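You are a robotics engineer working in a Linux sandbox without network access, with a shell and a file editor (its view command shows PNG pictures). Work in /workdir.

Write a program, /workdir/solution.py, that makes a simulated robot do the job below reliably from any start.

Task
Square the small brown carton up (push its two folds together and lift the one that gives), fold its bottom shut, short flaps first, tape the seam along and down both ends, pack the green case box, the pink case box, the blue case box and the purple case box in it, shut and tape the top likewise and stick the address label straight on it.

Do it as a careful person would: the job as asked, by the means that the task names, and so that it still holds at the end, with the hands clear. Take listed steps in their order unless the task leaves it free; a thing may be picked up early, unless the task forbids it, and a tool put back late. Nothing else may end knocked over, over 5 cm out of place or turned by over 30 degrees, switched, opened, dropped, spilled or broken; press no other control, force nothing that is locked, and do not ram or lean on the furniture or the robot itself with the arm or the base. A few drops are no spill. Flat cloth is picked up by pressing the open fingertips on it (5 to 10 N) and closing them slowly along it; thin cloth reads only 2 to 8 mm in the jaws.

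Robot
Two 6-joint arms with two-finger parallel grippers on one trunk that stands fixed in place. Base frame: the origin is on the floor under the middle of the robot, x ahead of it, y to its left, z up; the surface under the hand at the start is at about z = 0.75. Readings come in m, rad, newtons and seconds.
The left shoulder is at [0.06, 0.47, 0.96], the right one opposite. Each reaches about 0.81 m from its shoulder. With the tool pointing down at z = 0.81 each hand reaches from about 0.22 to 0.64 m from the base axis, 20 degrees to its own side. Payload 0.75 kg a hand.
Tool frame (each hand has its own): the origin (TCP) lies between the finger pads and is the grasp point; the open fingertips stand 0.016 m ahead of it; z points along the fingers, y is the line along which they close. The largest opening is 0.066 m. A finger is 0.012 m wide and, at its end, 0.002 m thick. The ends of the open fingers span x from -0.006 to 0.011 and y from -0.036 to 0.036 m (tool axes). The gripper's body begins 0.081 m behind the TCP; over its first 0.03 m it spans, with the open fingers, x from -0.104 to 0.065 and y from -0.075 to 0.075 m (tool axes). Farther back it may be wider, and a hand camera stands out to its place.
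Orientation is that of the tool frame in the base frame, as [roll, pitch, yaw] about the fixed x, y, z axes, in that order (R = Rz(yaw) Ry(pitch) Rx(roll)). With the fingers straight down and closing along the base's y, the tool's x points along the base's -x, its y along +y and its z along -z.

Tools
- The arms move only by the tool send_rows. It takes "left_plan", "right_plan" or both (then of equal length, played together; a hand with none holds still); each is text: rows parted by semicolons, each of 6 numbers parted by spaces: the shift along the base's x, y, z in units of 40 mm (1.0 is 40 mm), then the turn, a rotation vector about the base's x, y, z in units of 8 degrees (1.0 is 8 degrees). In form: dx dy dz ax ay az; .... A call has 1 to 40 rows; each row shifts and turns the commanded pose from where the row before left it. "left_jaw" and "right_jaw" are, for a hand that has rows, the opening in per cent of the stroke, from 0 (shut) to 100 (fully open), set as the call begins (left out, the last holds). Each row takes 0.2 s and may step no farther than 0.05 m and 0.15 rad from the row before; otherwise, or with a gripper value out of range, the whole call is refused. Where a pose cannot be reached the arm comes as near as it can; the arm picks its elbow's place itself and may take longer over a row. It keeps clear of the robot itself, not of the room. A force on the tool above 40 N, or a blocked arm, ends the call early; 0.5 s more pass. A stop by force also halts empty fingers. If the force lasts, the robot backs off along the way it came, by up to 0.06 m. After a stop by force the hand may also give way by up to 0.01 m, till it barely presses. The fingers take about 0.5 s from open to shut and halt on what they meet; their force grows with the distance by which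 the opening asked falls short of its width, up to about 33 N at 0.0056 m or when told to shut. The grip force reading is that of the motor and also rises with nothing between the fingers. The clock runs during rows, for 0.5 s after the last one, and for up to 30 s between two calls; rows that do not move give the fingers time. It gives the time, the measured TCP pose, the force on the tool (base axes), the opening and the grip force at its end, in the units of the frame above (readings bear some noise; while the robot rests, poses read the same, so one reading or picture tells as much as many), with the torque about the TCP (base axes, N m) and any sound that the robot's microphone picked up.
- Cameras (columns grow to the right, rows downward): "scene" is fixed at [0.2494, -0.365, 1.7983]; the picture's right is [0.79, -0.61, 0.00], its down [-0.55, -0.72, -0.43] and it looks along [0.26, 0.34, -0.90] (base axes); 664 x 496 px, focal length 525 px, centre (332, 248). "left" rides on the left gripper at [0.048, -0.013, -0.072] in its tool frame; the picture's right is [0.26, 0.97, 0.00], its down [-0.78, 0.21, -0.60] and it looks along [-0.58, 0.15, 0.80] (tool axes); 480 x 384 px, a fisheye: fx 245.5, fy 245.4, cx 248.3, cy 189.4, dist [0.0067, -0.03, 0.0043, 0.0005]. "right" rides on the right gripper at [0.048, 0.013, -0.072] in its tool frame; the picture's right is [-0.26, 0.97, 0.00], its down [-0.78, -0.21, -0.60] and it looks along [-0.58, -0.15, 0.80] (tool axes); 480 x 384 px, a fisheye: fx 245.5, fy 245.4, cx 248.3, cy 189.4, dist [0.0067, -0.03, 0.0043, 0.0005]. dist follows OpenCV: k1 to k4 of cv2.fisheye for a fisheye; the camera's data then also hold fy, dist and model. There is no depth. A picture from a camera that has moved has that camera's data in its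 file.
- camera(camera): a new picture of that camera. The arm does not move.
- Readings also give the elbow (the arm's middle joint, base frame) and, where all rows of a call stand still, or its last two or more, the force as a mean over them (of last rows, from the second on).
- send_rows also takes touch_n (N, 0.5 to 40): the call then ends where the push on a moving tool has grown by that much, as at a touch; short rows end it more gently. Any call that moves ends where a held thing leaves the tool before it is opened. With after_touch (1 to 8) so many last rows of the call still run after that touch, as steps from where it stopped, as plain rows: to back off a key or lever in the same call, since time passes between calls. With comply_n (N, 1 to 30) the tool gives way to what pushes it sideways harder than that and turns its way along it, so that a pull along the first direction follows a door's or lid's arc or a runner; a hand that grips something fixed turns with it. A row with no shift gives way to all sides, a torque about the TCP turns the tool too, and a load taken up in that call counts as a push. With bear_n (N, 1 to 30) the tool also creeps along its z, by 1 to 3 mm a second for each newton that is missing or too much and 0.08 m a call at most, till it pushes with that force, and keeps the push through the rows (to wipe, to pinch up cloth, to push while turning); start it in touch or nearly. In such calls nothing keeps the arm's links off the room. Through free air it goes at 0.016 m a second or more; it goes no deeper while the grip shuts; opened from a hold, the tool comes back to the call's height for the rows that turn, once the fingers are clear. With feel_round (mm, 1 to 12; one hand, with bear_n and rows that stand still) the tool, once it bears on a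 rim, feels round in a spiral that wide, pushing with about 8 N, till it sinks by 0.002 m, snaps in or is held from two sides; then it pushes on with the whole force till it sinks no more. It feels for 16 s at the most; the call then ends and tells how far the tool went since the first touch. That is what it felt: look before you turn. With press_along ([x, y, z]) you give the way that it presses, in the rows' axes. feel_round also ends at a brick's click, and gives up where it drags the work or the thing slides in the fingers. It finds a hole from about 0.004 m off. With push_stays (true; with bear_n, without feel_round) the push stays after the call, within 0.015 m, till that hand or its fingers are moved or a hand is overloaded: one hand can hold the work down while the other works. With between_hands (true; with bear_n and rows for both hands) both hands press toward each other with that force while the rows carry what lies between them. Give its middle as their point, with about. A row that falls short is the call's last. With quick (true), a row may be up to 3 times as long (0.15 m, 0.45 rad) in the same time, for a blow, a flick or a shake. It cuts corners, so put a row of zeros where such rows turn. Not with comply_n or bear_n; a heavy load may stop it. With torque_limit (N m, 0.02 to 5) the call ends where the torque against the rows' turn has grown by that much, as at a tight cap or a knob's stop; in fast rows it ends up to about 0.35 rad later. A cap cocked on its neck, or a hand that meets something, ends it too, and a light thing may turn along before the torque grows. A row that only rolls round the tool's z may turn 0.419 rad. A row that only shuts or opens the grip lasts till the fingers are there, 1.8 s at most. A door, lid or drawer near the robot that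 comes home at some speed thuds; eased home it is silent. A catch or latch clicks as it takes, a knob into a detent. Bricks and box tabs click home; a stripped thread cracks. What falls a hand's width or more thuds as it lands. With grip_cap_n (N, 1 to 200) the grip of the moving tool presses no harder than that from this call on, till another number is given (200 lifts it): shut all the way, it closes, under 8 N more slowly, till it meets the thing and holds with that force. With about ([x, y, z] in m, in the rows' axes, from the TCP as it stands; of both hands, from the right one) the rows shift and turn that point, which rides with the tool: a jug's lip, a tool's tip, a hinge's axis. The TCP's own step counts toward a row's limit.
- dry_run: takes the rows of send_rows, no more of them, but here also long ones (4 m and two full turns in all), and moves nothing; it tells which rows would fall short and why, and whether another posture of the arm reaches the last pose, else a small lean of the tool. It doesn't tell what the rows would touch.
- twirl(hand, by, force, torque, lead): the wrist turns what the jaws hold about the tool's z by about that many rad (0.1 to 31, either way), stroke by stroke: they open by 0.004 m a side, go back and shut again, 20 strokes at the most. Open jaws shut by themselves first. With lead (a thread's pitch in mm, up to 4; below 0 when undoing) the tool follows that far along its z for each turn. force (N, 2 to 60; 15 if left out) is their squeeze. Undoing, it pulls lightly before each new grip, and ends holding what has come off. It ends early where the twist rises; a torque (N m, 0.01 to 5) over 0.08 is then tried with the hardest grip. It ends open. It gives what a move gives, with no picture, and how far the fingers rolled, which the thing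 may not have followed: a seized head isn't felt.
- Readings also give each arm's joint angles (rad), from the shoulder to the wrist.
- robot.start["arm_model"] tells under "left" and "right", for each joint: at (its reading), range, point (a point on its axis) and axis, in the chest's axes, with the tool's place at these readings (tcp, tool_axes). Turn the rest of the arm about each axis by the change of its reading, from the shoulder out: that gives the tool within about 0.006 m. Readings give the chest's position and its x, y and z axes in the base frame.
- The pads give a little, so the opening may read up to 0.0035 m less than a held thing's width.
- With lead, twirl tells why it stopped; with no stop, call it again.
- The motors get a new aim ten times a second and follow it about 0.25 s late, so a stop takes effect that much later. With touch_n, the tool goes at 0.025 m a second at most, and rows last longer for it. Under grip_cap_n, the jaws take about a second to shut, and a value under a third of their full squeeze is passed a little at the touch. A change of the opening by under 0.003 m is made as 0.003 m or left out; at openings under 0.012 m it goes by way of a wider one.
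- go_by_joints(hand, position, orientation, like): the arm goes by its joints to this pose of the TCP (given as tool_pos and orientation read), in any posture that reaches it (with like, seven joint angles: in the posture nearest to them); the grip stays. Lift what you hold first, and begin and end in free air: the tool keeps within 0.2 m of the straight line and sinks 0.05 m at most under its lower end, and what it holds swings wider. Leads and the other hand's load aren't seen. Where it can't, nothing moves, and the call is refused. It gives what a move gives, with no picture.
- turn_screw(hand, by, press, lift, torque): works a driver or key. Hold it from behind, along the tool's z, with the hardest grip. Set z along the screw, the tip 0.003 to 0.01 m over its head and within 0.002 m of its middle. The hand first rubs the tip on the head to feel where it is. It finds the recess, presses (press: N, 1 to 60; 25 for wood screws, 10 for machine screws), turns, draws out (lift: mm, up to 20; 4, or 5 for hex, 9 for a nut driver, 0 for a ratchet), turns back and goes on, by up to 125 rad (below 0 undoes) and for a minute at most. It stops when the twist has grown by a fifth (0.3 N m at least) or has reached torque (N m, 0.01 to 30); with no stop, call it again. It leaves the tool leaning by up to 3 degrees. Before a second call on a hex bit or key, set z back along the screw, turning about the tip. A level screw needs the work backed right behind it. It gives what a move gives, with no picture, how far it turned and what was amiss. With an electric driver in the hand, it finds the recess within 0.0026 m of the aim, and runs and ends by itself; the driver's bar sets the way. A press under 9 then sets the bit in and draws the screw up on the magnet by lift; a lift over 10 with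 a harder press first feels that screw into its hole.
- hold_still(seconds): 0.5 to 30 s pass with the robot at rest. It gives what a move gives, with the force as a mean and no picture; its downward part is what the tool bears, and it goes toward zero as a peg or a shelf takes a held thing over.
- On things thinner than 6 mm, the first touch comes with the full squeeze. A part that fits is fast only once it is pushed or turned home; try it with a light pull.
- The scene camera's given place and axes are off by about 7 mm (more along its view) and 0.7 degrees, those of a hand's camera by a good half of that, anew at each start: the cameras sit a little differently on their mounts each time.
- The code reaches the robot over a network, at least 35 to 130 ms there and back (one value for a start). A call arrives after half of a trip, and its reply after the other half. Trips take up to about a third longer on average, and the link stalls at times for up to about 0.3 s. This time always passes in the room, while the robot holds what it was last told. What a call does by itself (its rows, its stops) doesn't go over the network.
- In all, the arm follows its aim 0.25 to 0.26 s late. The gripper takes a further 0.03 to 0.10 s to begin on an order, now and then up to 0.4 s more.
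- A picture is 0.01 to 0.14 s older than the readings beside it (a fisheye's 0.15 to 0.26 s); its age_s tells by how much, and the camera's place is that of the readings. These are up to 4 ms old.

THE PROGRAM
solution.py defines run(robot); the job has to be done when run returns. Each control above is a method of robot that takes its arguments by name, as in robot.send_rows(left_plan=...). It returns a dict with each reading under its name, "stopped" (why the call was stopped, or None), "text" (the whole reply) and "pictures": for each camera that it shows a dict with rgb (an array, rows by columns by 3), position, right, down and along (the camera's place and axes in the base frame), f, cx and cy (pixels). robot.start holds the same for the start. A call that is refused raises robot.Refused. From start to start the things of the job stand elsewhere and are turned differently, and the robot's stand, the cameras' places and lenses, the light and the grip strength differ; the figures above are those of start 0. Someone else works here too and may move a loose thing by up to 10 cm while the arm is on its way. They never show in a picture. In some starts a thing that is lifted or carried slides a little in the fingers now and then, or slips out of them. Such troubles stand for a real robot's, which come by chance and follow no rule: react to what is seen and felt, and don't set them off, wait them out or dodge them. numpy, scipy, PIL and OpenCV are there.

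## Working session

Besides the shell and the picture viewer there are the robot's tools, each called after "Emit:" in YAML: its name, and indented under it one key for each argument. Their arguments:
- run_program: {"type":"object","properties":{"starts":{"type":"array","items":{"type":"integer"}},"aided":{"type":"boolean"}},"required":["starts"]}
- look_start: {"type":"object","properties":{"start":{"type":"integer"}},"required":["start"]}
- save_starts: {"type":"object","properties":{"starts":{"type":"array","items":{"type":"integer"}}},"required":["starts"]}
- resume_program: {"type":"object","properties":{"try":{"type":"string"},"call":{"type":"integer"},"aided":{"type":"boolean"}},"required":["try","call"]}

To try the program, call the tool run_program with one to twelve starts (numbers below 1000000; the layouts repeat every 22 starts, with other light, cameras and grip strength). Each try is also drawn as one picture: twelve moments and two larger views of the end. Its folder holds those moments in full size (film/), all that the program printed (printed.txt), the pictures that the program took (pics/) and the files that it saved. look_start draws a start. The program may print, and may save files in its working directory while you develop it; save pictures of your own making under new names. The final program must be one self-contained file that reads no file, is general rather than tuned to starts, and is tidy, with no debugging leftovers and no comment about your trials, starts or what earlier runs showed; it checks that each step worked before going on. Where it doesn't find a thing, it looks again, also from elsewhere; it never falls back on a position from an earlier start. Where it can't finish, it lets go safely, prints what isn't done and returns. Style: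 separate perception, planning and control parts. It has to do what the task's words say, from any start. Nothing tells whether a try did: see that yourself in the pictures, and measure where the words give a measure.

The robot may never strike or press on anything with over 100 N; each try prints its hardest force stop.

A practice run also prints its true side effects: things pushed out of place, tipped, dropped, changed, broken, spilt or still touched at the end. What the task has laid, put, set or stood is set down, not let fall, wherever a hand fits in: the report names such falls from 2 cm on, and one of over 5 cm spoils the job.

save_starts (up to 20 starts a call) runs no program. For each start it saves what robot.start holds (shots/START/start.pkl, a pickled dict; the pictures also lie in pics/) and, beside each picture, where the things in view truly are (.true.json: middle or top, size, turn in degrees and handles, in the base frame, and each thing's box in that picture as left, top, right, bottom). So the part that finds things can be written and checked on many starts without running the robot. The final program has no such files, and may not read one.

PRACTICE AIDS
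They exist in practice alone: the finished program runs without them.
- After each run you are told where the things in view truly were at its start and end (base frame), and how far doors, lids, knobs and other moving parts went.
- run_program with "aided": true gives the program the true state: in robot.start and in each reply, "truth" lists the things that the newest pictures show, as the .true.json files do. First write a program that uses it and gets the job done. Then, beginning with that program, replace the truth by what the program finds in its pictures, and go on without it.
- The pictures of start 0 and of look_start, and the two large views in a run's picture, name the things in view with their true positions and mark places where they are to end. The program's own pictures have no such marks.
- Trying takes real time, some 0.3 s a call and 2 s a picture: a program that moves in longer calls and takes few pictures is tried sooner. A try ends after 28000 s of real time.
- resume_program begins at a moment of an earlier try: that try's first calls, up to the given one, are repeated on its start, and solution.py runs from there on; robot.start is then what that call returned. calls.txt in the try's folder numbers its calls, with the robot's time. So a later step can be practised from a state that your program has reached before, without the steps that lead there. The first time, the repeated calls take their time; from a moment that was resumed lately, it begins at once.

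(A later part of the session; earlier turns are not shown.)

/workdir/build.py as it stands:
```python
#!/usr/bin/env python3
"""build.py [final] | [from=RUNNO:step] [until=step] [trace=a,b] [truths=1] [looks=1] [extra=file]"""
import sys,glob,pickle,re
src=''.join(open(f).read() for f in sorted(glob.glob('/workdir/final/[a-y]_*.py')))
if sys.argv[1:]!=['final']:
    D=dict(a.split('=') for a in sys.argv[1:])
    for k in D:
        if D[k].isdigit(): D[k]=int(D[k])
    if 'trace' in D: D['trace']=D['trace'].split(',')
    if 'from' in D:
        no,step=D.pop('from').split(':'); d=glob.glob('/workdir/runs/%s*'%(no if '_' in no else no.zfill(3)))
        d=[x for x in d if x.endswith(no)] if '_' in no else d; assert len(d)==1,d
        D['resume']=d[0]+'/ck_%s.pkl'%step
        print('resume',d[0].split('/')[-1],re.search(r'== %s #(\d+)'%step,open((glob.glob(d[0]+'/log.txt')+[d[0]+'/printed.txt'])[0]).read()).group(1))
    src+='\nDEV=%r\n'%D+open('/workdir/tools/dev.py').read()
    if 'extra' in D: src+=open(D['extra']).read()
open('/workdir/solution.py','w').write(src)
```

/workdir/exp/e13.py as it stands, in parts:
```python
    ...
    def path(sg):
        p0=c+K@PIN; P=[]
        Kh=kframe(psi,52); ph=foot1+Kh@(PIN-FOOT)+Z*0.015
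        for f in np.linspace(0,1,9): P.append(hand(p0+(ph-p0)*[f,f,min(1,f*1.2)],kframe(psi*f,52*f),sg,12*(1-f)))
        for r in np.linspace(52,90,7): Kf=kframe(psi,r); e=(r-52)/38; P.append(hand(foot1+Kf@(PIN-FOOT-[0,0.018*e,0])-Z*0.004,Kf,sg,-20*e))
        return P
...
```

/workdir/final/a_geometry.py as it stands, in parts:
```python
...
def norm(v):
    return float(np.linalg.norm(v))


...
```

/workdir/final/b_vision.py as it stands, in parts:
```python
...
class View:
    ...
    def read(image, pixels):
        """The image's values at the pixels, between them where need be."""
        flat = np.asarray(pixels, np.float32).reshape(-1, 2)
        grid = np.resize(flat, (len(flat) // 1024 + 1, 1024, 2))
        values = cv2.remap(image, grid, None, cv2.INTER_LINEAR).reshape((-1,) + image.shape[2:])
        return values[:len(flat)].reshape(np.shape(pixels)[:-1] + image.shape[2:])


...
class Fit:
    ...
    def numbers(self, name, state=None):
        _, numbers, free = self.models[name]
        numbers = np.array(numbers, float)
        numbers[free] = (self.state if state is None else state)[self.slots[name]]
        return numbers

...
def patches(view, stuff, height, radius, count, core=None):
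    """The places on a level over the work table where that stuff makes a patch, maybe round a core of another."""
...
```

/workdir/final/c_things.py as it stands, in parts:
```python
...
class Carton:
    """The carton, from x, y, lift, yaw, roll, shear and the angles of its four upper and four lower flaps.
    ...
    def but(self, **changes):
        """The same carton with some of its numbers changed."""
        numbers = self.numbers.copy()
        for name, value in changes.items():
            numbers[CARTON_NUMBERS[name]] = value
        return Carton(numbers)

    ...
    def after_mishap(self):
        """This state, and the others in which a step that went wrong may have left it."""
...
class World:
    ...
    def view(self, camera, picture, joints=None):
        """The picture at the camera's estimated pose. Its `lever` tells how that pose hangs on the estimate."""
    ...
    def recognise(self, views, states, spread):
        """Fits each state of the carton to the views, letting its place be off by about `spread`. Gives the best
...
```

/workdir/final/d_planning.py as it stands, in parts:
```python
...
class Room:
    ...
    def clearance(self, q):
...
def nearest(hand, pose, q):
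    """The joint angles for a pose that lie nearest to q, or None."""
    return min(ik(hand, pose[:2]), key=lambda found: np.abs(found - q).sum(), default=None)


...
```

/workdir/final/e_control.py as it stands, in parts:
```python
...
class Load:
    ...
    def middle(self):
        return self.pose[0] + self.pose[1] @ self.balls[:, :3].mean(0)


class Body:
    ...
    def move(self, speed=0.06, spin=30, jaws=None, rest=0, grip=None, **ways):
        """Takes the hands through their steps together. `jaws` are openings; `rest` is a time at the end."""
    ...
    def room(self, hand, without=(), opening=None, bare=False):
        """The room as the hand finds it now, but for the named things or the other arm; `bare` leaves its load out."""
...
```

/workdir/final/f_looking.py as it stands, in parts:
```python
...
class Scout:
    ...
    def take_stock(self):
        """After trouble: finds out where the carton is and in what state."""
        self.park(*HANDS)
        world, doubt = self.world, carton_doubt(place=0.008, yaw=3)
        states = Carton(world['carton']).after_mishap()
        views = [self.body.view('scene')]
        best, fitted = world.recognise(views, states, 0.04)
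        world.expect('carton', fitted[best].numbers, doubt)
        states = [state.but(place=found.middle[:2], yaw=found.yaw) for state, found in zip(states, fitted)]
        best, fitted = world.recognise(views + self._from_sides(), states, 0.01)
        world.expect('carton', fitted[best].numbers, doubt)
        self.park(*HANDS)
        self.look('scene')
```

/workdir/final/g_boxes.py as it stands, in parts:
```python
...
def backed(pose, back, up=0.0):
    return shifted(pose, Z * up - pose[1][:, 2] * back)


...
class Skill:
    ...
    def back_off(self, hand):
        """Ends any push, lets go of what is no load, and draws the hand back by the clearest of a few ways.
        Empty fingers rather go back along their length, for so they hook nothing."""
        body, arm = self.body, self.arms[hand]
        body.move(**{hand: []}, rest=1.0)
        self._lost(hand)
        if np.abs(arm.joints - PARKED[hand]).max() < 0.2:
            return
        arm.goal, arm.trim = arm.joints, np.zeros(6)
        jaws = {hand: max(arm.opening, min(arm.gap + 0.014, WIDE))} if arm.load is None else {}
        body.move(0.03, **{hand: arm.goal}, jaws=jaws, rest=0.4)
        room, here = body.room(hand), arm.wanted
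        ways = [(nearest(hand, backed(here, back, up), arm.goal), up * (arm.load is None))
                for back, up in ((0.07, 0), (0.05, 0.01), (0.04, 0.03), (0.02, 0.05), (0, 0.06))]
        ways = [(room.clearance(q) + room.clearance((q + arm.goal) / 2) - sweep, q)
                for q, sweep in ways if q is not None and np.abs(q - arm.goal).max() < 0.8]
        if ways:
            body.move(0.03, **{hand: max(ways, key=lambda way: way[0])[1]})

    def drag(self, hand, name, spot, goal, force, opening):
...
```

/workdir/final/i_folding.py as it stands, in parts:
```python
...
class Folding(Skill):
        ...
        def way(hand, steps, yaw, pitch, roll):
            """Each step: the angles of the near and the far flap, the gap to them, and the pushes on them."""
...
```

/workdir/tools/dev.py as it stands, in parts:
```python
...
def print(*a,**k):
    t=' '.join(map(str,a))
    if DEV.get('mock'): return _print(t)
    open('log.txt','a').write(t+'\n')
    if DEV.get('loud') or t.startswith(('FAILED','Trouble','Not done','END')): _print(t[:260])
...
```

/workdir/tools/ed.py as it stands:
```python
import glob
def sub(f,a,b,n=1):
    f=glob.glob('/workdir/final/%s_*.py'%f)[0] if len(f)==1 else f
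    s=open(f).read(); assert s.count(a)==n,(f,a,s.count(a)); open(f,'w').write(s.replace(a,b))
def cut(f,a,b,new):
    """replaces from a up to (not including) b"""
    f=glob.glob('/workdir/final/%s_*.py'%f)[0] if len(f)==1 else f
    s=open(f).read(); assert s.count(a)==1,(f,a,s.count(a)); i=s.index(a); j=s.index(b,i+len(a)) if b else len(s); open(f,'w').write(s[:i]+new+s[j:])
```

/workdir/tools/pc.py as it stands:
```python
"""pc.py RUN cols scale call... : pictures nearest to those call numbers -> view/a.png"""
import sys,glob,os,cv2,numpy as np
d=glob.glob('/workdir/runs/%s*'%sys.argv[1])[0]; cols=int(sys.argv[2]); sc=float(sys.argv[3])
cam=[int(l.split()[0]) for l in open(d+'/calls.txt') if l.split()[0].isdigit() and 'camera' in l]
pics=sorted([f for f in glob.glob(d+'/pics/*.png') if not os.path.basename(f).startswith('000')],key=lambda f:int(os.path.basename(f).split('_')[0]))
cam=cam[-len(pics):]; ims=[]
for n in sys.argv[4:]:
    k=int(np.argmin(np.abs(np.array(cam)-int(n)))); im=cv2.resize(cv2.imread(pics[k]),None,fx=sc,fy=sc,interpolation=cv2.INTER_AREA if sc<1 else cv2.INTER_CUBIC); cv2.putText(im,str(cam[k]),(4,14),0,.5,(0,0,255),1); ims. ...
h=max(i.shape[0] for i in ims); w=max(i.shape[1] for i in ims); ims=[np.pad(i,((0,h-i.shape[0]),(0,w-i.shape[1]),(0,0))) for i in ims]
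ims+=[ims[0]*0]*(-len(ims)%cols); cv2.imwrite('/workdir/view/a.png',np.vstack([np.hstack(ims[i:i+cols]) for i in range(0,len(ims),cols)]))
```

Emit:
resume_program:
  try: "141_start121"
  call: 259
  aided: true

```text
start 121: the program ran to its end; ended at 546 s after 34 calls; force stops 0; side effects: none; picture: runs/150_start121/film.png
truly, at the start (base frame, m): small brown carton middle [0.437, -0.079, 0.752], turned -72.0 degrees; green case box middle [0.424, 0.128, 0.769], turned 76.0 degrees; small brown carton inside top [0.394, -0.092, 0.838], turned -72.0 degrees; pink case box middle [0.428, 0.249, 0.769], turned 7.0 degrees; blue case box middle [0.56, 0.272, 0.769], turned -70.0 degrees; purple case box middle [0.692, -0.267, 0.769], turned 123.0 degrees; address label middle [0.609, 0.129, 0.825], turned -113.0 degrees; small brown carton left bottom flap middle [0.341, -0.072, 0.759], turned to 0.0 degrees (shut 90.0, open 0.0); small brown carton front bottom flap middle [0.348, -0.107, 0.752], turned to 0.0 degrees (shut 90.0, open 0.0); small brown carton left wall middle [0.426, -0.045, 0.759], turned to 2.0 degrees (shut 90.0, open 0.0); small brown carton back bottom flap middle [0.399, -0.269, 0.762], turned to 0.0 degrees (shut 90.0, open 0.0); small brown carton left top flap middle [0.512, -0.018, 0.759], turned to 0.0 degrees (shut 90.0, open 0.0); small brown carton front top flap middle [0.526, -0.05, 0.752], turned to 0.0 degrees (shut 90.0, open 0.0); small brown carton back wall middle [0.488, -0.241, 0.762], turned to 178.0 degrees (shut 90.0, open 0.0); label feeder middle [0.633, 0.119, 0.787], turned -113.0 degrees; small brown carton back top flap middle [0.578, -0.212, 0.762], turned to 0.0 degrees (shut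 90.0, open 0.0)
truly, at the end (base frame, m): small brown carton middle [0.45, -0.235, 0.886], turned -97.0 degrees; green case box middle [0.541, 0.563, 0.769], turned -169.0 degrees; small brown carton inside top [0.536, -0.246, 0.931], turned -97.0 degrees; pink case box middle [0.47, 0.441, 0.769], turned -4.0 degrees; blue case box middle [0.401, 0.561, 0.769], turned 15.0 degrees; purple case box middle [0.331, 0.443, 0.769], turned -6.0 degrees; address label middle [0.609, 0.129, 0.825], turned -113.0 degrees; small brown carton right bottom flap middle [0.527, -0.327, 0.936], turned to 86.0 degrees (shut 90.0, open 0.0); small brown carton front bottom flap middle [0.484, -0.239, 0.964], turned to 51.4 degrees (shut 90.0, open 0.0); small brown carton right wall middle [0.52, -0.369, 0.886], turned to 88.1 degrees (shut 90.0, open 0.0)
truly, parts that move: small brown carton left bottom flap turns from 90 (shut) to 0 (open) degrees: 0 at the start, 0 to 89.9 on the way, 88.8 at the end; small brown carton front bottom flap turns from 90 (shut) to 0 (open) degrees: 0 at the start, 0 to 90.1 on the way, 51.4 at the end; small brown carton left wall turns from 90 (shut) to 0 (open) degrees: 2 at the start, 2 to 88.1 on the way, 88.1 at the end; small brown carton back bottom flap turns from 90 (shut) to 0 (open) degrees: 0 at the start, 0 to 22 on the way, 7.7 at the end; small brown carton left top flap turns from 90 (shut) to 0 (open) degrees: 0 at the start, 0 to 0.3 on the way, 0.3 at the end; small brown carton front top flap turns from 90 (shut) to 0 (open) degrees: 0 at the start, -0.2 to 0.9 on the way, 0.9 at the end; small brown carton back wall turns from 90 (shut) to 0 (open) degrees: 178 at the start, 89 to 178 on the way, 91.9 at the end; small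 brown carton back top flap turns from 90 (shut) to 0 (open) degrees: 0 at the start, -1.9 to 1.3 on the way, 1.3 at the end
t 90 90 90 22 top ? ? -0 -2
   #262  |L tip 381 -101 934 e(0 0 0) F(1 -1 1) g0.0 |R tip 450 -121 973 e(0 0 0) F(-3 -1 0) g0.0
    264 send [ 375 -105  887] yaw -6.1 t [ 0.01  0.   -1.  ] th [91.0] bot 89 79 89 20 top ? ? -0 -2
   #264  |L tip 384 -104 956 e(3 -4 22) F(0 4 -4) g13.7 |R tip 450 -121 974 e(0 0 0) F(-1 -1 2) g0.0
    266 send [374 -99 887] yaw -6.5 t [ 0.01  0.   -1.  ] th [88.7] bot 88 52 86 20 top ? ? -0 -1
   #266  |L tip 350 -65 999 e(3 -3 17) F(5 -12 -1) g14.0 |R tip 449 -119 974 e(-1 1 1) F(0 0 4) g0.0
    268 send [375 -99 887] yaw -6.6 t [ 0.01  0.   -1.  ] th [88.8] bot 88 51 86 19 top ? ? -0 -1
   #268  |L tip 350 -64 997 e(2 -2 16) F(5 -11 -1) g14.0 |R tip 449 -119 974 e(-1 1 1) F(0 0 3) g0.0
    270 send [ 368 -100  888] yaw -6.3 t [ 0.02  0.01 -1.  ] th [89.0] bot 88 52 87 17 top ? ? -0 -1
   #270  |L tip 348 -64 998 e(1 -2 17) F(5 -10 0) g14.0 |R tip 450 -119 976 e(1 0 2) F(-5 -3 -4) g13.7
    272 send [ 411 -161  913] yaw -1.6 t [ 0.41 -0.03 -0.91] th [88.1] bot 89 52 86 9 top ? -0 -0 -1
   #272  |L tip 347 -65 1000 e(0 -3 19) F(5 -9 0) g14.0 |R tip 460 -170 1029 e(1 2 10) F(2 2 -6) g14.0
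    274 send [ 414 -163  915] yaw -0.0 t [ 0.44 -0.02 -0.9 ] th [88.1] bot 89 52 86 9 top ? -0 -0 -1
   #274  |R tip 460 -171 1032 e(1 2 13) F(4 3 -5) g14.0
    276 send front [0.45, -0.235, 0.886] yaw -7.0 tilt 90 th [88.1] bot ? 51 86 ? top ? ? ? ?
   #276 
   recognised 8 1 [ 0.44 -0.23  0.   -7.43  0.   -0.14 90.   90.   90.   90.  ]
    280 send [ 536 -249  886] yaw -7.5 t [-0. -0. -1.] th [88.1] bot 89 51 86 8 top ? 1 ? 1
   #280  |L tip 346 -49 1044 e(-1 2 1) F(-6 10 -3) g66.1
    282 send [ 536 -249  886] yaw -7.5 t [-0. -0. -1.] th [88.1] bot 89 51 86 8 top ? 1 ? 1
   #282  |L tip 346 -50 1045 e(0 1 2) F(-4 9 -2) g66.1
   #283 look left car! gun!
    286 send [ 536 -248  886] yaw -7.5 t [-0.  0. -1.] th [88.1] bot 89 51 86 8 top 0 1 ? ?
   #286  |L tip 346 -52 1045 e(-1 0 3) F(-3 7 -1) g66.1 |R tip 358 -394 1077 e(0 0 0) F(-1 0 4) g65.8
    288 send [ 536 -248  886] yaw -7.5 t [-0.  0. -1.] th [88.1] bot 89 51 86 8 top 0 1 ? ?
   #288  |L tip 346 -52 1045 e(-1 0 3) F(-3 6 -1) g66.1 |R tip 359 -394 1075 e(0 1 -1) F(-2 0 2) g65.8
   #289 look right car! gre! fee!
   recognised 8 3 [ 0.44 -0.24  0.   -7.77  0.    0.08 89.9  92.24 89.89 84.67]
   #292 look scene car!
    est [ 440 -236  886] yaw -7.8 roll 0 sh 0.1 up [90 92 90 85]
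    tru front [0.45, -0.235, 0.886] yaw -7.0 tilt 90 th [88.1] bot ? 51 86 ? top ? ? ? ?
== recover #293 t545
```

```bash
cd /workdir && python3 - <<'EOF'
import sys; sys.path.insert(0,'tools')
from ed import *
sub('g',"""        ways = [(nearest(hand, backed(here, back, up), arm.goal), up * (arm.load is None))
                for back, up in ((0.07, 0), (0.05, 0.01), (0.04, 0.03), (0.02, 0.05), (0, 0.06))]
        ways = [(room.clearance(q) + room.clearance((q + arm.goal) / 2) - sweep, q)
                for q, sweep in ways if q is not None and np.abs(q - arm.goal).max() < 0.8]
        if ways:
            body.move(0.03, **{hand: max(ways, key=lambda way: way[0])[1]})
""","""        ways = [nearest(hand, backed(here, back, up), arm.goal)
                for back, up in ((0.05, 0.01), (0.04, 0.03), (0.02, 0.05), (0, 0.06))]
        ways = [q for q in ways if q is not None and np.abs(q - arm.goal).max() < 0.8]
        if ways:
            body.move(0.03, **{hand: max(ways, key=lambda q: room.clearance(q) + room.clearance((q + arm.goal) / 2))})
""")
sub('g','''        """Ends any push, lets go of what is no load, and draws the hand back by the clearest of a few ways.
        Empty fingers rather go back along their length, for so they hook nothing."""''','''        """Ends any push, lets go of what is no load, and draws the hand back by the clearest of a few ways."""''')
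EOF
sed -n 1,19p final/c_things.py; sed -n 155,520p final/c_things.py
```

```text
# ---- The things of the job; the numbers of each begin with x, y, height and yaw ----------

CARD = 0.0035
HALF_LENGTH, HALF_WIDTH = 0.120, 0.085
LONG_RIM, SHORT_RIM = 0.0505, 0.047
FLAP = 0.085
TOP, END = LONG_RIM + CARD, HALF_LENGTH + CARD
LEFT, NEAR, RIGHT, FAR = range(4)
CARTON_NUMBERS = {'place': [0, 1], 'lift': 2, 'yaw': 3, 'roll': 4, 'shear': 5, 'upper': [6, 7, 8, 9],
                  'short': [6, 8], 'long': [7, 9], 'lower': [10, 11, 12, 13]}
FLAT_CARTON = [0, 0, 0, 0, -90, -88] + [0] * 8
FOLDS = ((0, 0, 0), (40, 0, 0), (78, 0, 0), (87, 20, 0), (87, 45, 0), (87, 54, 25), (88, 54, 54), (90, 90, 90))
BOX = np.array([0.100, 0.054, 0.038])
COLOURS = ('green', 'pink', 'blue', 'purple')
LABEL = np.array([0.114, 0.076])
LABEL_ON_FEEDER = np.array([-0.026, 0.0, 0.0752])
PINCH_DEPTH = 0.013


    models = {'held': (lambda numbers: shape.placed(*moved(numbers)), np.zeros(6), np.arange(6))}
    if backdrop is not None:
        models['backdrop'] = (lambda _: backdrop, [], np.arange(0))
    covariance = np.diag(np.r_[PICTURE_DOUBT[view.camera] * (0.33 if backdrop is None else 1.5), doubt] ** 2)
    reaches = (26, 18, 12, 8, 5, 4) if backdrop is None else (12, 8, 5, 3, 3)
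    fits = [Fit(view, models, np.zeros(12), covariance, reaches, np.r_[np.zeros(9), Y * swing * doubt[4]])
            for swing in (0, -1, 1)]
    best = max(fits, key=lambda fit: fit.match('held') * fit.agreed['held'])
    return moved(best.numbers('held')) if best.agreed['held'] >= 12 and best.match('held') > 0.2 else None


def filled(view, shape):
    """The share of a red or yellowish shape's picture, as far as no finger hides it, that has such a hue."""
    pixels = np.indices(view.light.shape)[::-1, ::8, ::8].reshape(2, -1).T
    pixels = pixels[view.shows(pixels) & (view.read(view.like('dark'), pixels) < 0.5)]
    pixels = pixels[shape.cast(view.pose()[0], view.rays(pixels))[1] >= 0]
    return view.read(view.like('warm'), pixels).mean()


def mislit(view, carton):
    """How much of a view from above is lit wrongly for that carton: dim where its top should lie open to the light,
    or bright where its floor should lie in the shade."""
    pixels = np.indices(view.light.shape)[::-1, ::4, ::4].reshape(2, -1).T
    pixels = pixels[view.read(view.like('warm'), pixels) > 0.5]
    place, rays, light = view.pose()[0], view.rays(pixels), view.read(view.light, pixels)
    far, panel = carton.shape.cast(place, rays)
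    depth = corners(carton.shape)[:, 2].max() - place[2] - rays[:, 2] * far
    lying = (panel >= 0) & (np.abs(carton.shape.normals[panel, 2]) > 0.95)
    return (lying & np.where(depth < 0.025, light < 0.34, (depth > 0.15) & (light > 0.45))).sum()


def label_pose(feeder):
    return compose(rigid_pose(feeder), (LABEL_ON_FEEDER, np.eye(3)))


def label_on_feeder(view, feeder):
    """Tells whether the view shows the label on the feeder's dark top."""
    place, axes = label_pose(feeder)
    spots = [(x, y, 0) for x in np.linspace(0, 0.045, 10) for y in np.linspace(-0.03, 0.03, 13)]
    return view.read(view.like('white'), view.project(place + np.array(spots) @ axes.T)).mean() > 0.3


def box_inside(view, carton, colour):
    """Where in the open carton (along, near) a view from above shows that box, or None."""
    spots = np.array(list(itertools.product(np.arange(-0.114, 0.115, 0.004), np.arange(-0.08, 0.081, 0.004))))
    points = carton.at(0, 0, BOX[2] - SHORT_RIM) + spots @ [carton.along, carton.near]
    place, pixels = view.pose()[0], view.project(points)
    far = np.linalg.norm(points - place, axis=1)
    unhidden = view.shows(pixels) & (carton.shape.cast(place, (points - place) / far[:, None])[0] > far)
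    found = spots[unhidden & (view.read(view.like(colour), pixels) > 0.5)]
    return found.mean(0) if len(found) >= 25 else None


def tape_on(view, carton, face):
    """How much tape the view shows on the carton's top or on an end wall (LEFT, RIGHT): the share of the seam that
    it covers, or how far it reaches down. None if the place is hidden. Tape is what differs from the card beside it."""
    if face == 'top':
        line = np.array([carton.at(along, 0, TOP) for along in np.arange(-0.11, 0.111, 0.004)])
        normal = carton.up
    else:
        normal, depths = carton.out[face], np.arange(0.010, 0.085, 0.002)
        line = carton.hinges[face] + normal * CARD + carton.up * (TOP - SHORT_RIM - depths[:, None])
    across = np.array([-0.044, -0.036, 0.036, 0.044, *np.linspace(-0.017, 0.017, 8)])[:, None] * carton.near
    pixels = view.project(line[:, None] + across)
    usable = (view.shows(pixels) & (view.read(view.like('dark'), pixels) < 0.5)).all(1)
    usable &= view.read(view.like('card'), pixels[:, :4]).mean(1) > 0.4
    if unit(view.pose()[0] - line.mean(0)) @ normal < 0.25 or usable.mean() < 0.7:
        return None
    hue, light = view.read(view.hue, pixels[usable]), view.read(view.light, pixels[usable])
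    contrast = (np.linalg.norm(hue[:, 4:].mean(1) - hue[:, :4].mean(1), axis=1)
                + np.maximum(0, np.log(light[:, 4:].mean(1) / light[:, :4].max(1))))
    if face == 'top':
        return (contrast > 0.15).mean()
    bare = contrast < max(0.13, 0.45 * np.median(contrast[:8]))
    return np.r_[0, depths[usable]][np.r_[bare[:-1] & bare[1:], bare[-1], True].argmax()]


# ---- What is known -----------------------------------------------------------------------

# A wall stands to the right, no nearer than this, and at least so far beyond the tape gun.
NEAREST_WALL, WALL_BEYOND_GUN = -0.61, 0.18
JOINT_DOUBT = np.radians([1.2, 0.7, 0.9, 3.0, 2.0, 3.0])
JOINT_DRIFT = math.radians(0.05)
MOUNT_DOUBT = np.r_[np.radians([0.45] * 3), [0.004] * 3]
SCENE_DOUBT = np.r_[np.radians([0.7] * 3), [0.009] * 3]
PICTURE_DOUBT = {'left': np.r_[np.radians([0.3] * 3), [0.0015] * 3],
                 'scene': np.r_[np.radians([0.03] * 3), [0.0005] * 3]}
PICTURE_DOUBT['right'] = PICTURE_DOUBT['left']
HEAD_START = 80


class World:
    """One estimate, as a Kalman filter, of the joints' offsets, the cameras' mounts and the things' numbers."""

    def __init__(self):
        self.mean, self.covariance = np.zeros(0), np.zeros((0, 0))
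        self.slots, self.things, self.whites, self.rim, self.fallen, self.wall = {}, {}, {}, None, set(), NEAREST_WALL
        self._add('scene', np.zeros(6), SCENE_DOUBT)
        for hand in HANDS:
            self._add(hand, np.zeros(12), np.r_[JOINT_DOUBT, MOUNT_DOUBT])

    def _add(self, name, values, doubt):
        self.slots[name] = len(self.mean) + np.arange(len(values))
        self.mean = np.r_[self.mean, values]
        self.covariance = block_diag(self.covariance, np.diag(np.square(doubt)))

    def forget(self, name):
        if self.things.pop(name, None):
            kept = np.delete(np.arange(len(self.mean)), self.slots.pop(name))
            self.mean, self.covariance = self.mean[kept], self.covariance[np.ix_(kept, kept)]
            self.slots = {other: np.searchsorted(kept, slot) for other, slot in self.slots.items()}

    def expect(self, name, numbers, doubt):
        """Sets a thing's numbers anew, each with how far it may be off (0: not at all)."""
        self.forget(name)
        free = np.flatnonzero(doubt)
        self.things[name] = (np.array(numbers, float), free)
        self._add(name, np.array(numbers, float)[free], np.array(doubt, float)[free])

    def __contains__(self, name):
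        return name in self.things

    def __getitem__(self, name):
        numbers, free = self.things[name]
        numbers = numbers.copy()
        numbers[free] = self.mean[self.slots[name]]
        return numbers

    def doubt(self, name):
        numbers, free = self.things[name]
        doubt = np.zeros(len(numbers))
        doubt[free] = np.sqrt(np.diag(self.covariance)[self.slots[name]])
        return doubt

    def shape(self, name):
        return BUILD[name](self[name])

    def offsets(self, hand):
        """What has to be added to an arm's joint readings."""
        return self.mean[self.slots[hand][:6]]

    def unsure(self, hand):
        """The greatest doubt, in degrees, that is left about an arm's offsets."""
        return math.degrees(math.sqrt(np.diag(self.covariance)[self.slots[hand][:6]].max()))

    def view(self, camera, picture, joints=None):
        """The picture at the camera's estimated pose. Its `lever` tells how that pose hangs on the estimate."""
        u, _, vt = np.linalg.svd(np.column_stack([picture['right'], picture['down'], picture['along']]))
        place, axes, own = np.array(picture['position'], float), u @ vt, self.mean[self.slots[camera]]
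        if camera == 'scene':
            place, axes, lever = place + own[3:], turn(own[:3]) @ axes, np.eye(6)
        else:
            read_at, read_axes = fk(camera, joints)
            (at, tool), points, joint_axes = chain(camera, joints + own[:6])
            place = at + tool @ (read_axes.T @ (place - read_at) + own[9:])
            axes = tool @ turn(own[6:9]) @ read_axes.T @ axes
            lever = np.hstack([np.vstack([joint_axes.T, np.cross(joint_axes, place - points).T]),
                               block_diag(tool, tool)])
        view = View(picture, (place, axes), self.whites.get(camera))
        view.camera, view.lever = camera, lever
        self.whites[camera] = view.white
        if camera == 'scene':
            self.rim = table_rim(view) if self.rim is None else self.rim
            view.discount(self.rim)
        return view

    def _fit(self, view, names, reaches=None, start=None):
        """A fit of those things to the view; also how its unknowns hang on the estimate, and their covariance."""
        link = np.zeros((6, len(self.mean)))
        link[:, self.slots[view.camera]] = view.lever
        slots = np.concatenate([self.slots[name] for name in names])
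        link = np.vstack([link, np.eye(len(self.mean))[slots]])
        covariance = link @ self.covariance @ link.T
        covariance[:6, :6] += np.diag(PICTURE_DOUBT[view.camera] ** 2)
        if reaches is None:
            pixels_off = view.focal[0] * math.sqrt(np.trace(covariance[:3, :3]))
            unsure = pixels_off > 6 or max(self.doubt(name)[4:].max() for name in names) > 3.5
            reaches = ((24, 16) if unsure else ()) + (12, 8, 5, 3, 3)
        mean = np.r_[np.zeros(6), self.mean[slots]]
        models = {name: (BUILD[name], self[name], self.things[name][1]) for name in names}
        state = np.concatenate([view.fix] + [(start or {}).get(n, self[n])[self.things[n][1]] for n in names])
        return Fit(view, models, mean, covariance, reaches, state), link, covariance

    def _take(self, fit, link, before):
        gain = self.covariance @ link.T @ np.linalg.inv(before)
        self.mean = self.mean + gain @ (fit.state - fit.mean)
        self.covariance = self.covariance - gain @ (before - fit.covariance) @ gain.T

    def _slid(self, view, name):
        """The thing's numbers, with its place and yaw searched for as widely as they are in doubt."""
        numbers, doubt, shape = self[name], self.doubt(name), self.shape(name)
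        middle = np.r_[numbers[:2], shape.panels[:, 0, 2].mean()]
        if doubt[:2].max() > min(0.007, 0.025 * norm(middle - view.pose()[0])):
            numbers[[0, 1, 3]] += slide_to_fit(view, shape, middle, 2.5 * doubt[:2].max(), min(90, 2.5 * doubt[3]))
        return numbers

    def learn(self, view):
        """Takes in a view. Gives for each thing True (seen), False (not where it should be) or None (hidden)."""
        verdict, names = {}, list(self.things)
        if view.camera in HANDS:
            self.covariance[self.slots[view.camera][:6], self.slots[view.camera][:6]] += JOINT_DRIFT ** 2
        start = {name: self._slid(view, name) for name in names}
        while names:
            fit, link, before = self._fit(view, names, start=start)
            doubtful = [name for name in names if fit.match(name) < 0.5 and fit.shown[name]]
            if not doubtful:
                verdict.update({name: fit.agreed[name] >= 14 or None for name in names})
                self._take(fit, link, before)
                view.fix = fit.state[:6].copy()
                break
            if max(fit.agreed[name] * (name not in doubtful) for name in names) < 40:
                doubtful = [min(doubtful, key=fit.match)]
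            verdict.update({name: False if fit.shown[name] >= 20 else None for name in doubtful})
            names = [name for name in names if name not in doubtful]
        return verdict

    def best_guess(self, view, name, guesses, doubt):
        """Fits each guess at a thing's numbers to the view; gives the best numbers, or None if none will do."""
        trial, best, numbers = copy.deepcopy(self), 0.0, None
        for guess in guesses:
            trial.expect(name, guess, doubt)
            fit = trial._fit(view, [name], (10, 6, 4, 3), {name: trial._slid(view, name)})[0]
            score = fit.match(name) ** 3 * fit.agreed[name]
            if score > best and fit.match(name) > 0.65 and fit.agreed[name] >= 20:
                best, numbers = score, fit.numbers(name)
        return numbers

    def recognise(self, views, states, spread):
        """Fits each state of the carton to the views, letting its place be off by about `spread`. Gives the best
        one's index, and all of them as they were fitted. The first state is taken to be the likeliest."""
        merits, fitted = np.r_[HEAD_START, np.zeros(len(states) - 1)], []
        for k, state in enumerate(states):
            trial, lying = copy.deepcopy(self), bool(state.roll)
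            trial.expect('carton', state.numbers,
                         carton_doubt(place=spread, yaw=400 * spread, shear=3 + 5 * lying, upper=8 * (not lying)))
            for view in views:
                fit, link, before = trial._fit(view, ['carton'], start={'carton': trial._slid(view, 'carton')})
                trial._take(fit, link, before)
                merits[k] += fit.merit - (mislit(view, Carton(trial['carton'])) if view.camera == 'scene' else 0)
            fitted.append(Carton(trial['carton']))
        return merits.argmax(), fitted

    def find(self, view, name):
        """Looks all over a view for a thing that lies on the table. Tells whether it was found."""
        if name == 'carton':
            last = Carton(self[name] if name in self else FLAT_CARTON)
            doubt = np.maximum(carton_doubt(place=0.04, yaw=14), self.doubt(name) if name in self else 0)
            guesses = [last.but(place=at[:2], yaw=last.yaw + swing).numbers for swing in (0, -50, 50)
                       for at in patches(view, 'card', last.middle[2], 0.20, 1)]
        elif name == 'gun':
            doubt = [0.007, 0.007, 0, 10, 0, 0]
            guesses = [[*(at - rz(yaw) @ GUN_ROLL)[:2], GUN_HEIGHT, yaw, 0, 0] for yaw in range(0, 360, 20)
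                       for at in patches(view, 'tape', TABLE + 0.05, 0.08, 1, 'red')]
        elif name == 'feeder':
            doubt = [0.018, 0.018, 0, 10, 0, 0]
            guesses = [[*at[:2], TABLE, yaw, 0, 0] for at in patches(view, 'slate', TABLE + 0.07, 0.10, 5, 'white')
                       for yaw in (-20, 20)]
        else:
            doubt = [0.016, 0.016, 0, 40, 0, 0]
            guesses = [resting_box(*at[:2], 0, BOX[1]) for at in patches(view, name, TABLE + 0.035, 0.06, 3, 'white')]
            if name in self.fallen:
                doubt[2] = 0.005
                guesses += [resting_box(*at[:2], *side) for side in ((0, BOX[1], 0), (0, BOX[2], 0), (180, BOX[1], 90))
                            for at in patches(view, name, resting_box(0, 0, *side)[2], 0.06, 2)]
        numbers = self.best_guess(view, name, guesses, doubt)
        if numbers is not None:
            self.expect(name, numbers, doubt)
        return numbers is not None
```

```bash
cd /workdir && grep -n "def patches" -A32 final/b_vision.py; ls runs/150_start121 runs/150_start121/pics; cat runs/150_start121/calls.txt | tail -22; sed -n 1,40p tools/mock2.py
```

```text
307:def patches(view, stuff, height, radius, count, core=None):
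308-    """The places on a level over the work table where that stuff makes a patch, maybe round a core of another."""
309-    cell = 0.005
310-    grid = np.stack(np.broadcast_arrays(*np.ix_(np.arange(0.1, 0.9, cell), np.arange(-0.9, 0.7, cell)), height), -1)
311-    pixels = view.project(grid)
312-    usable = view.shows(pixels) & (grid[..., 0] > 0.25)
313-
314-    def spread(what, share):
315-        return cv2.GaussianBlur(view.read(view.like(what), pixels) * usable, (0, 0), share * radius / cell)
316-
317-    score = spread(stuff, 0.55) - spread(stuff, 1.3)
318-    score *= (spread(core, 0.2) if core else 1) * (np.abs(grid[..., 0] - 0.53) < 0.25)
319-    found = []
320-    while len(found) < count and score.max() > 0.02:
321-        found.append(grid.reshape(-1, 3)[score.argmax()])
322-        score[np.linalg.norm(grid - found[-1], axis=2) < radius] = 0
323-    return found
324-
325-
326-def table_rim(view):
327-    """The pixels of the wooden rim along the table's front, which has the card's hue."""
328-    xs, ys, tried = np.arange(0.15, 0.40, 0.002), np.arange(-0.7, 0.5, 0.01), []
329-    for slope in np.arange(-0.04, 0.041, 0.005):
330-        pixels = view.project(np.stack(np.broadcast_arrays(xs[:, None] + slope * ys, ys, TABLE), -1))
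331-        usable = view.shows(pixels) * (1 - view.read(view.like('dark'), pixels))
332-        share = (view.read(view.like('card'), pixels) * usable).sum(1) / np.maximum(usable.sum(1), 25)
333-        rise = share[4:] - share[:-4]
334-        outer = rise[:-25].argmax()
335-        inner = outer + 5 + rise[outer + 5:outer + 25].argmin()
336-        tried.append((rise[outer] - rise[inner], slope, xs[outer + 2], xs[inner + 2]))
337-    _, slope, outer, inner = max(tried)
338-    x, y, _ = view.on_level(np.indices(view.light.shape)[::-1].transpose(1, 2, 0), TABLE).transpose(2, 0, 1)
339-    return cv2.dilate(((x - slope * y > outer) & (x - slope * y < inner)).astype(np.float32), np.ones((3, 3)))
runs/150_start121:
calls.txt
ck_recover.pkl
film
film.png
log.txt
look283.jpg
look283.pkl
look289.jpg
look289.pkl
look292.jpg
look292.pkl
pics
printed.txt
solution.py

runs/150_start121/pics:
304_scene.json
304_scene.png
305_scene.json
305_scene.png
307_scene.json
307_scene.png
309_scene.json
309_scene.png
311_scene.json
311_scene.png
313_scene.json
313_scene.png
315_scene.json
315_scene.png
317_scene.json
317_scene.png
319_scene.json
319_scene.png
321_scene.json
321_scene.png
322_scene.json
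322_scene.png
325_scene.json
325_scene.png
327_scene.json
327_scene.png
328_left.json
328_left.png
331_scene.json
331_scene.png
333_scene.json
333_scene.png
334_right.json
334_right.png
337_scene.json
337_scene.png
338_scene.json
338_scene.png
272 510.6 s camera
273 516.0 s send_rows
274 516.1 s camera
275 520.4 s send_rows
276 520.5 s camera
277 520.6 s camera
278 524.8 s go_by_joints
279 529.0 s send_rows
280 529.1 s camera
281 530.1 s send_rows
282 530.2 s camera
283 530.3 s camera
284 531.4 s go_by_joints
285 534.2 s send_rows
286 534.3 s camera
287 535.3 s send_rows
288 535.4 s camera
289 535.5 s camera
290 542.3 s send_rows
291 545.1 s send_rows
292 545.2 s camera
293 546.4 s camera
"""mock2.py starts(a-b,c) [until] : kinematic dry run of final/"""
import sys,glob,pickle,io,contextlib,time,os
os.environ['OMP_NUM_THREADS']=os.environ['OPENBLAS_NUM_THREADS']='1'
def one(s):
    G={'__name__':'m'}; exec(open('/workdir/tools/F.py').read(),G); N=G['true_numbers'](G['truth'](s))
    src=''.join(open(f).read() for f in sorted(glob.glob('/workdir/final/[a-y]_*.py')))
    D={'mock':1,'heard':0,'keep':0,'until':sys.argv[2] if len(sys.argv)>2 else None,'trace':sys.argv[3].split(',') if len(sys.argv)>3 else None}
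    exec(compile(src+'\nDEV=%r\n'%D+open('/workdir/tools/dev.py').read()+open('/workdir/tools/mock_hooks.py').read(),'sol','exec'),G)
    out=io.StringIO(); t=time.time()
    with contextlib.redirect_stdout(out): G['mock'](pickle.load(open('/workdir/shots/%d/start.pkl'%s,'rb')),N)
    return '%2d (%.0fs) %s'%(s,time.time()-t,out.getvalue().strip())
if __name__=='__main__':
    S=[]
    for p in sys.argv[1].split(','): a=p.split('-'); S+=range(int(a[0]),int(a[-1])+1)
    from multiprocessing import Pool
    with Pool(min(len(S),os.cpu_count())) as P:
        import re; seen={}
        for o in P.imap(one,S):
            head,_,rest=o.rpartition('\n') if '\n' in o else (o[:9],'',o[9:])
            notes=[n for n in rest.split(' ',2)[-1].split('; ') if n and abs(seen.get(n.rsplit(' ',1)[0],99)-float(n.rsplit(' ',1)[1]))>3] if rest.count(' ')>2 and 'reach' in rest else []
            seen.update({n.rsplit(' ',1)[0]:float(n.rsplit(' ',1)[1]) for n in notes})
            if 'FAILED' in head or notes or len(sys.argv)>3: print(head.replace('has no room for the next move','')[:400 if len(sys.argv)<4 else None],'; '.join(notes))
```

```bash
cd /workdir && python3 - <<'EOF'
import sys; sys.path.insert(0,'tools')
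from ed import *
sub('f',"""        states = Carton(world['carton']).after_mishap()
        views = [self.body.view('scene')]
        best,""","""        last, views = Carton(world['carton']), [self.body.view('scene')]
        states = last.after_mishap()
        for at in patches(views[0], 'card', last.middle[2], 0.20, 1):
            if norm(at - last.middle) > 0.06:
                states += [state.but(place=at[:2]) for state in states]
        best,""")
EOF
cat > /tmp/ts.py <<'EOF'
import glob,pickle,json,cv2,numpy as np,sys,time
G={'__name__':'m'}
src=''.join(open(f).read() for f in sorted(glob.glob('/workdir/final/[a-y]_*.py')))
exec(src+'\nDEV={"mock":1}\n'+open('/workdir/tools/dev.py').read(),G)
import __main__
for k,v in G.items():
    if isinstance(v,type): setattr(__main__,k,v)
def load(ck):
    u=G['_U'](open(ck,'rb')); u.robot=None; return u.load()[2]
def pic(f):
    j=json.load(open(f+'.json')); j['rgb']=cv2.imread(f+'.png')[...,::-1].copy(); return j
for ck,f in (('runs/141_start121/ck_bottom_long.pkl','runs/150_start121/pics/322_scene'),('runs/141_start121/ck_bottom_long.pkl','runs/141_start121/pics/274_scene'),('runs/141_start121/ck_bottom_fork.pkl','runs/141_start121/pics/255_scene')):
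    w=load(ck)['world']; v=w.view('scene',pic(f)); last=G['Carton'](w['carton']); states=last.after_mishap(); t=time.time()
    for at in G['patches'](v,'card',last.middle[2],0.20,1):
        print('patch',at,last.middle)
        if np.linalg.norm(at-last.middle)>0.06: states+=[s.but(place=at[:2]) for s in states]
    b,fit=w.recognise([v],states,0.04); print(b,len(states),fit[b].numbers[:10],time.time()-t)
EOF
python3 /tmp/ts.py
```

```text
patch [ 0.545 -0.255  0.886] [ 0.409 -0.11   0.886]
   recognised 9 1 [ 0.54 -0.25  0.   -7.54  0.   -1.85 90.37 49.45 85.67  8.3 ]
9 18 [ 0.535 -0.252  0.    -7.542  0.    -1.855 90.368 49.448 85.671  8.303] 5.790867805480957
patch [ 0.405 -0.105  0.886] [ 0.409 -0.11   0.886]
0 9 [ 0.41  -0.11   0.    -4.335  0.    -0.229 87.058 34.976 87.588  0.754] 2.5438811779022217
patch [ 0.415 -0.105  0.886] [ 0.409 -0.11   0.886]
   recognised 3 1 [ 0.41 -0.11  0.   -3.86  0.   -1.05 81.27  1.14 77.07  0.08]
3 9 [ 0.408 -0.11   0.    -3.861  0.    -1.052 81.269  1.142 77.072  0.079] 2.0131053924560547
```

```bash
cd /workdir && grep -c inside runs/141_start113/log.txt; grep -n "inside\|== purple\|== top_short\|== slide_to_top_short" runs/141_start113/log.txt | tail -12; python3 tools/mock2.py 0-21 | tail -8; awk 'length>120' final/*.py | wc -l; ./build.py troubles=14
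```

```text
0
68:== purple #561 t1020
70:== slide_to_top_short #589 t1074
72:== top_short #617 t1129
 1 (27s)  pack:1930 l reach 14.1; take:2702 l feeder -1.8; take:2706 l feeder -19.8
17 (25s)  pick:1800 r reach 13.7
0
120 120 120 126 126 126 126 84 118 92 118 121 84 126 119 85 85 84 92 135 130 128 
```

```bash
cd /workdir && sed -n 330,400p final/g_boxes.py; python3 tools/pc.py 141_start113 3 0.8 556 561 563 590 592 596
```

```text
                make = functools.partial(self._into_slot, slot, width, inverse(box_grip(lean, 1)))
                cost = choose(room, make, HALF_TURNS, PARKED['left'], 0, 0.008)[2] + abs(lean) / 60
                grips += [(cost, lean * flip, flip, 0) for flip in (1, -1)]
        return grips

    def pack(self, colour):
        """Sets a box into the next corner of the open carton. A flap that leans in is pushed aside if it must be."""
        body, arm, slot, width = self.body, self.arms['left'], self.slots[0], self.world[colour][6]
        grips = self._grips_into(slot, width, self.carton) or self._grips_into(slot, width, self.carton.but(upper=0))
        if not grips:
            raise NoRoom('the left hand finds no way into the carton')
        try:
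            if not self.pick('left', colour, grips):
                return
        except NoRoom:
            return self.awkward.add(colour)
        self.scout.locate('carton', STANDING_DOUBT * carton_doubt(place=1, yaw=1))
        room = Room('left', arm.balls(width + 0.002), [self.carton.but(upper=0).shape], self.world.wall)
        lowering = functools.partial(self._into_slot, slot, width, arm.load.pose)
        (half,), q, _ = choose(room, lowering, HALF_TURNS, arm.goal, -0.003, 0.008)
        body.travel('left', q)
        self.check_load('left')
        self.confirm()
        poses = self._into_slot(slot, width, arm.load.pose, half)
        try:
            self._lower_inside(poses)
            self._check_grip('left')
            body.move(jaws={'left': width + 0.010}, rest=0.8)
            arm.load = None
            self.packed.add(colour)
            self.slots.remove(slot)
        finally:
            body.move(0.05, left=[pose for pose in poses[::-1] if pose[0][2] > arm.pose[0][2]] or poses[0])

    def _lower_inside(self, poses):
        """Where a fallen box may lie in the way, the hand feels its way down and stops on it."""
        body, arm = self.body, self.arms['left']
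        body.move(left=poses[:2])
        body.settle('left')
        floor = shifted(poses[-1], -Z * (GAP_UNDER_BOX + 0.001))
        if self.tidy:
            body.move(0.04, left=poses[2:])
            body.settle('left', within=0.003, tries=1)
            body.move(0.02, left=floor)
        else:
            body.move(0.04, left=poses[2])
            for share in np.linspace(0.1, 1, 10):
                if arm.lag[2] < 0.006:
                    body.move(0.02, left=between(poses[2], floor, share))

    def look_inside(self):
        """A box that has slipped from the fingers into the open carton counts as packed, in the nearest corner."""
        carton, lost = self.carton, self.world.fallen & set(COLOURS) - self.packed
        if not lost or carton.roll or carton.lower.min() < 45:
            return
        for bearing in (90, 150):
            self.scout.look_from('left', *carton.middle[:2], 0.34, bearing, 80, 0, TABLE + BOX[2])
            for colour in lost - self.packed:
                spot = box_inside(self.scout.view, carton, colour)
                if spot is not None:
                    self.world.forget(colour)
                    self.scout.lying.discard(colour)
                    self.packed.add(colour)
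                    self.slots.remove(max(self.slots, key=lambda slot: spot @ slot))
                    self.tidy = False
        self.scout.park('left')
```

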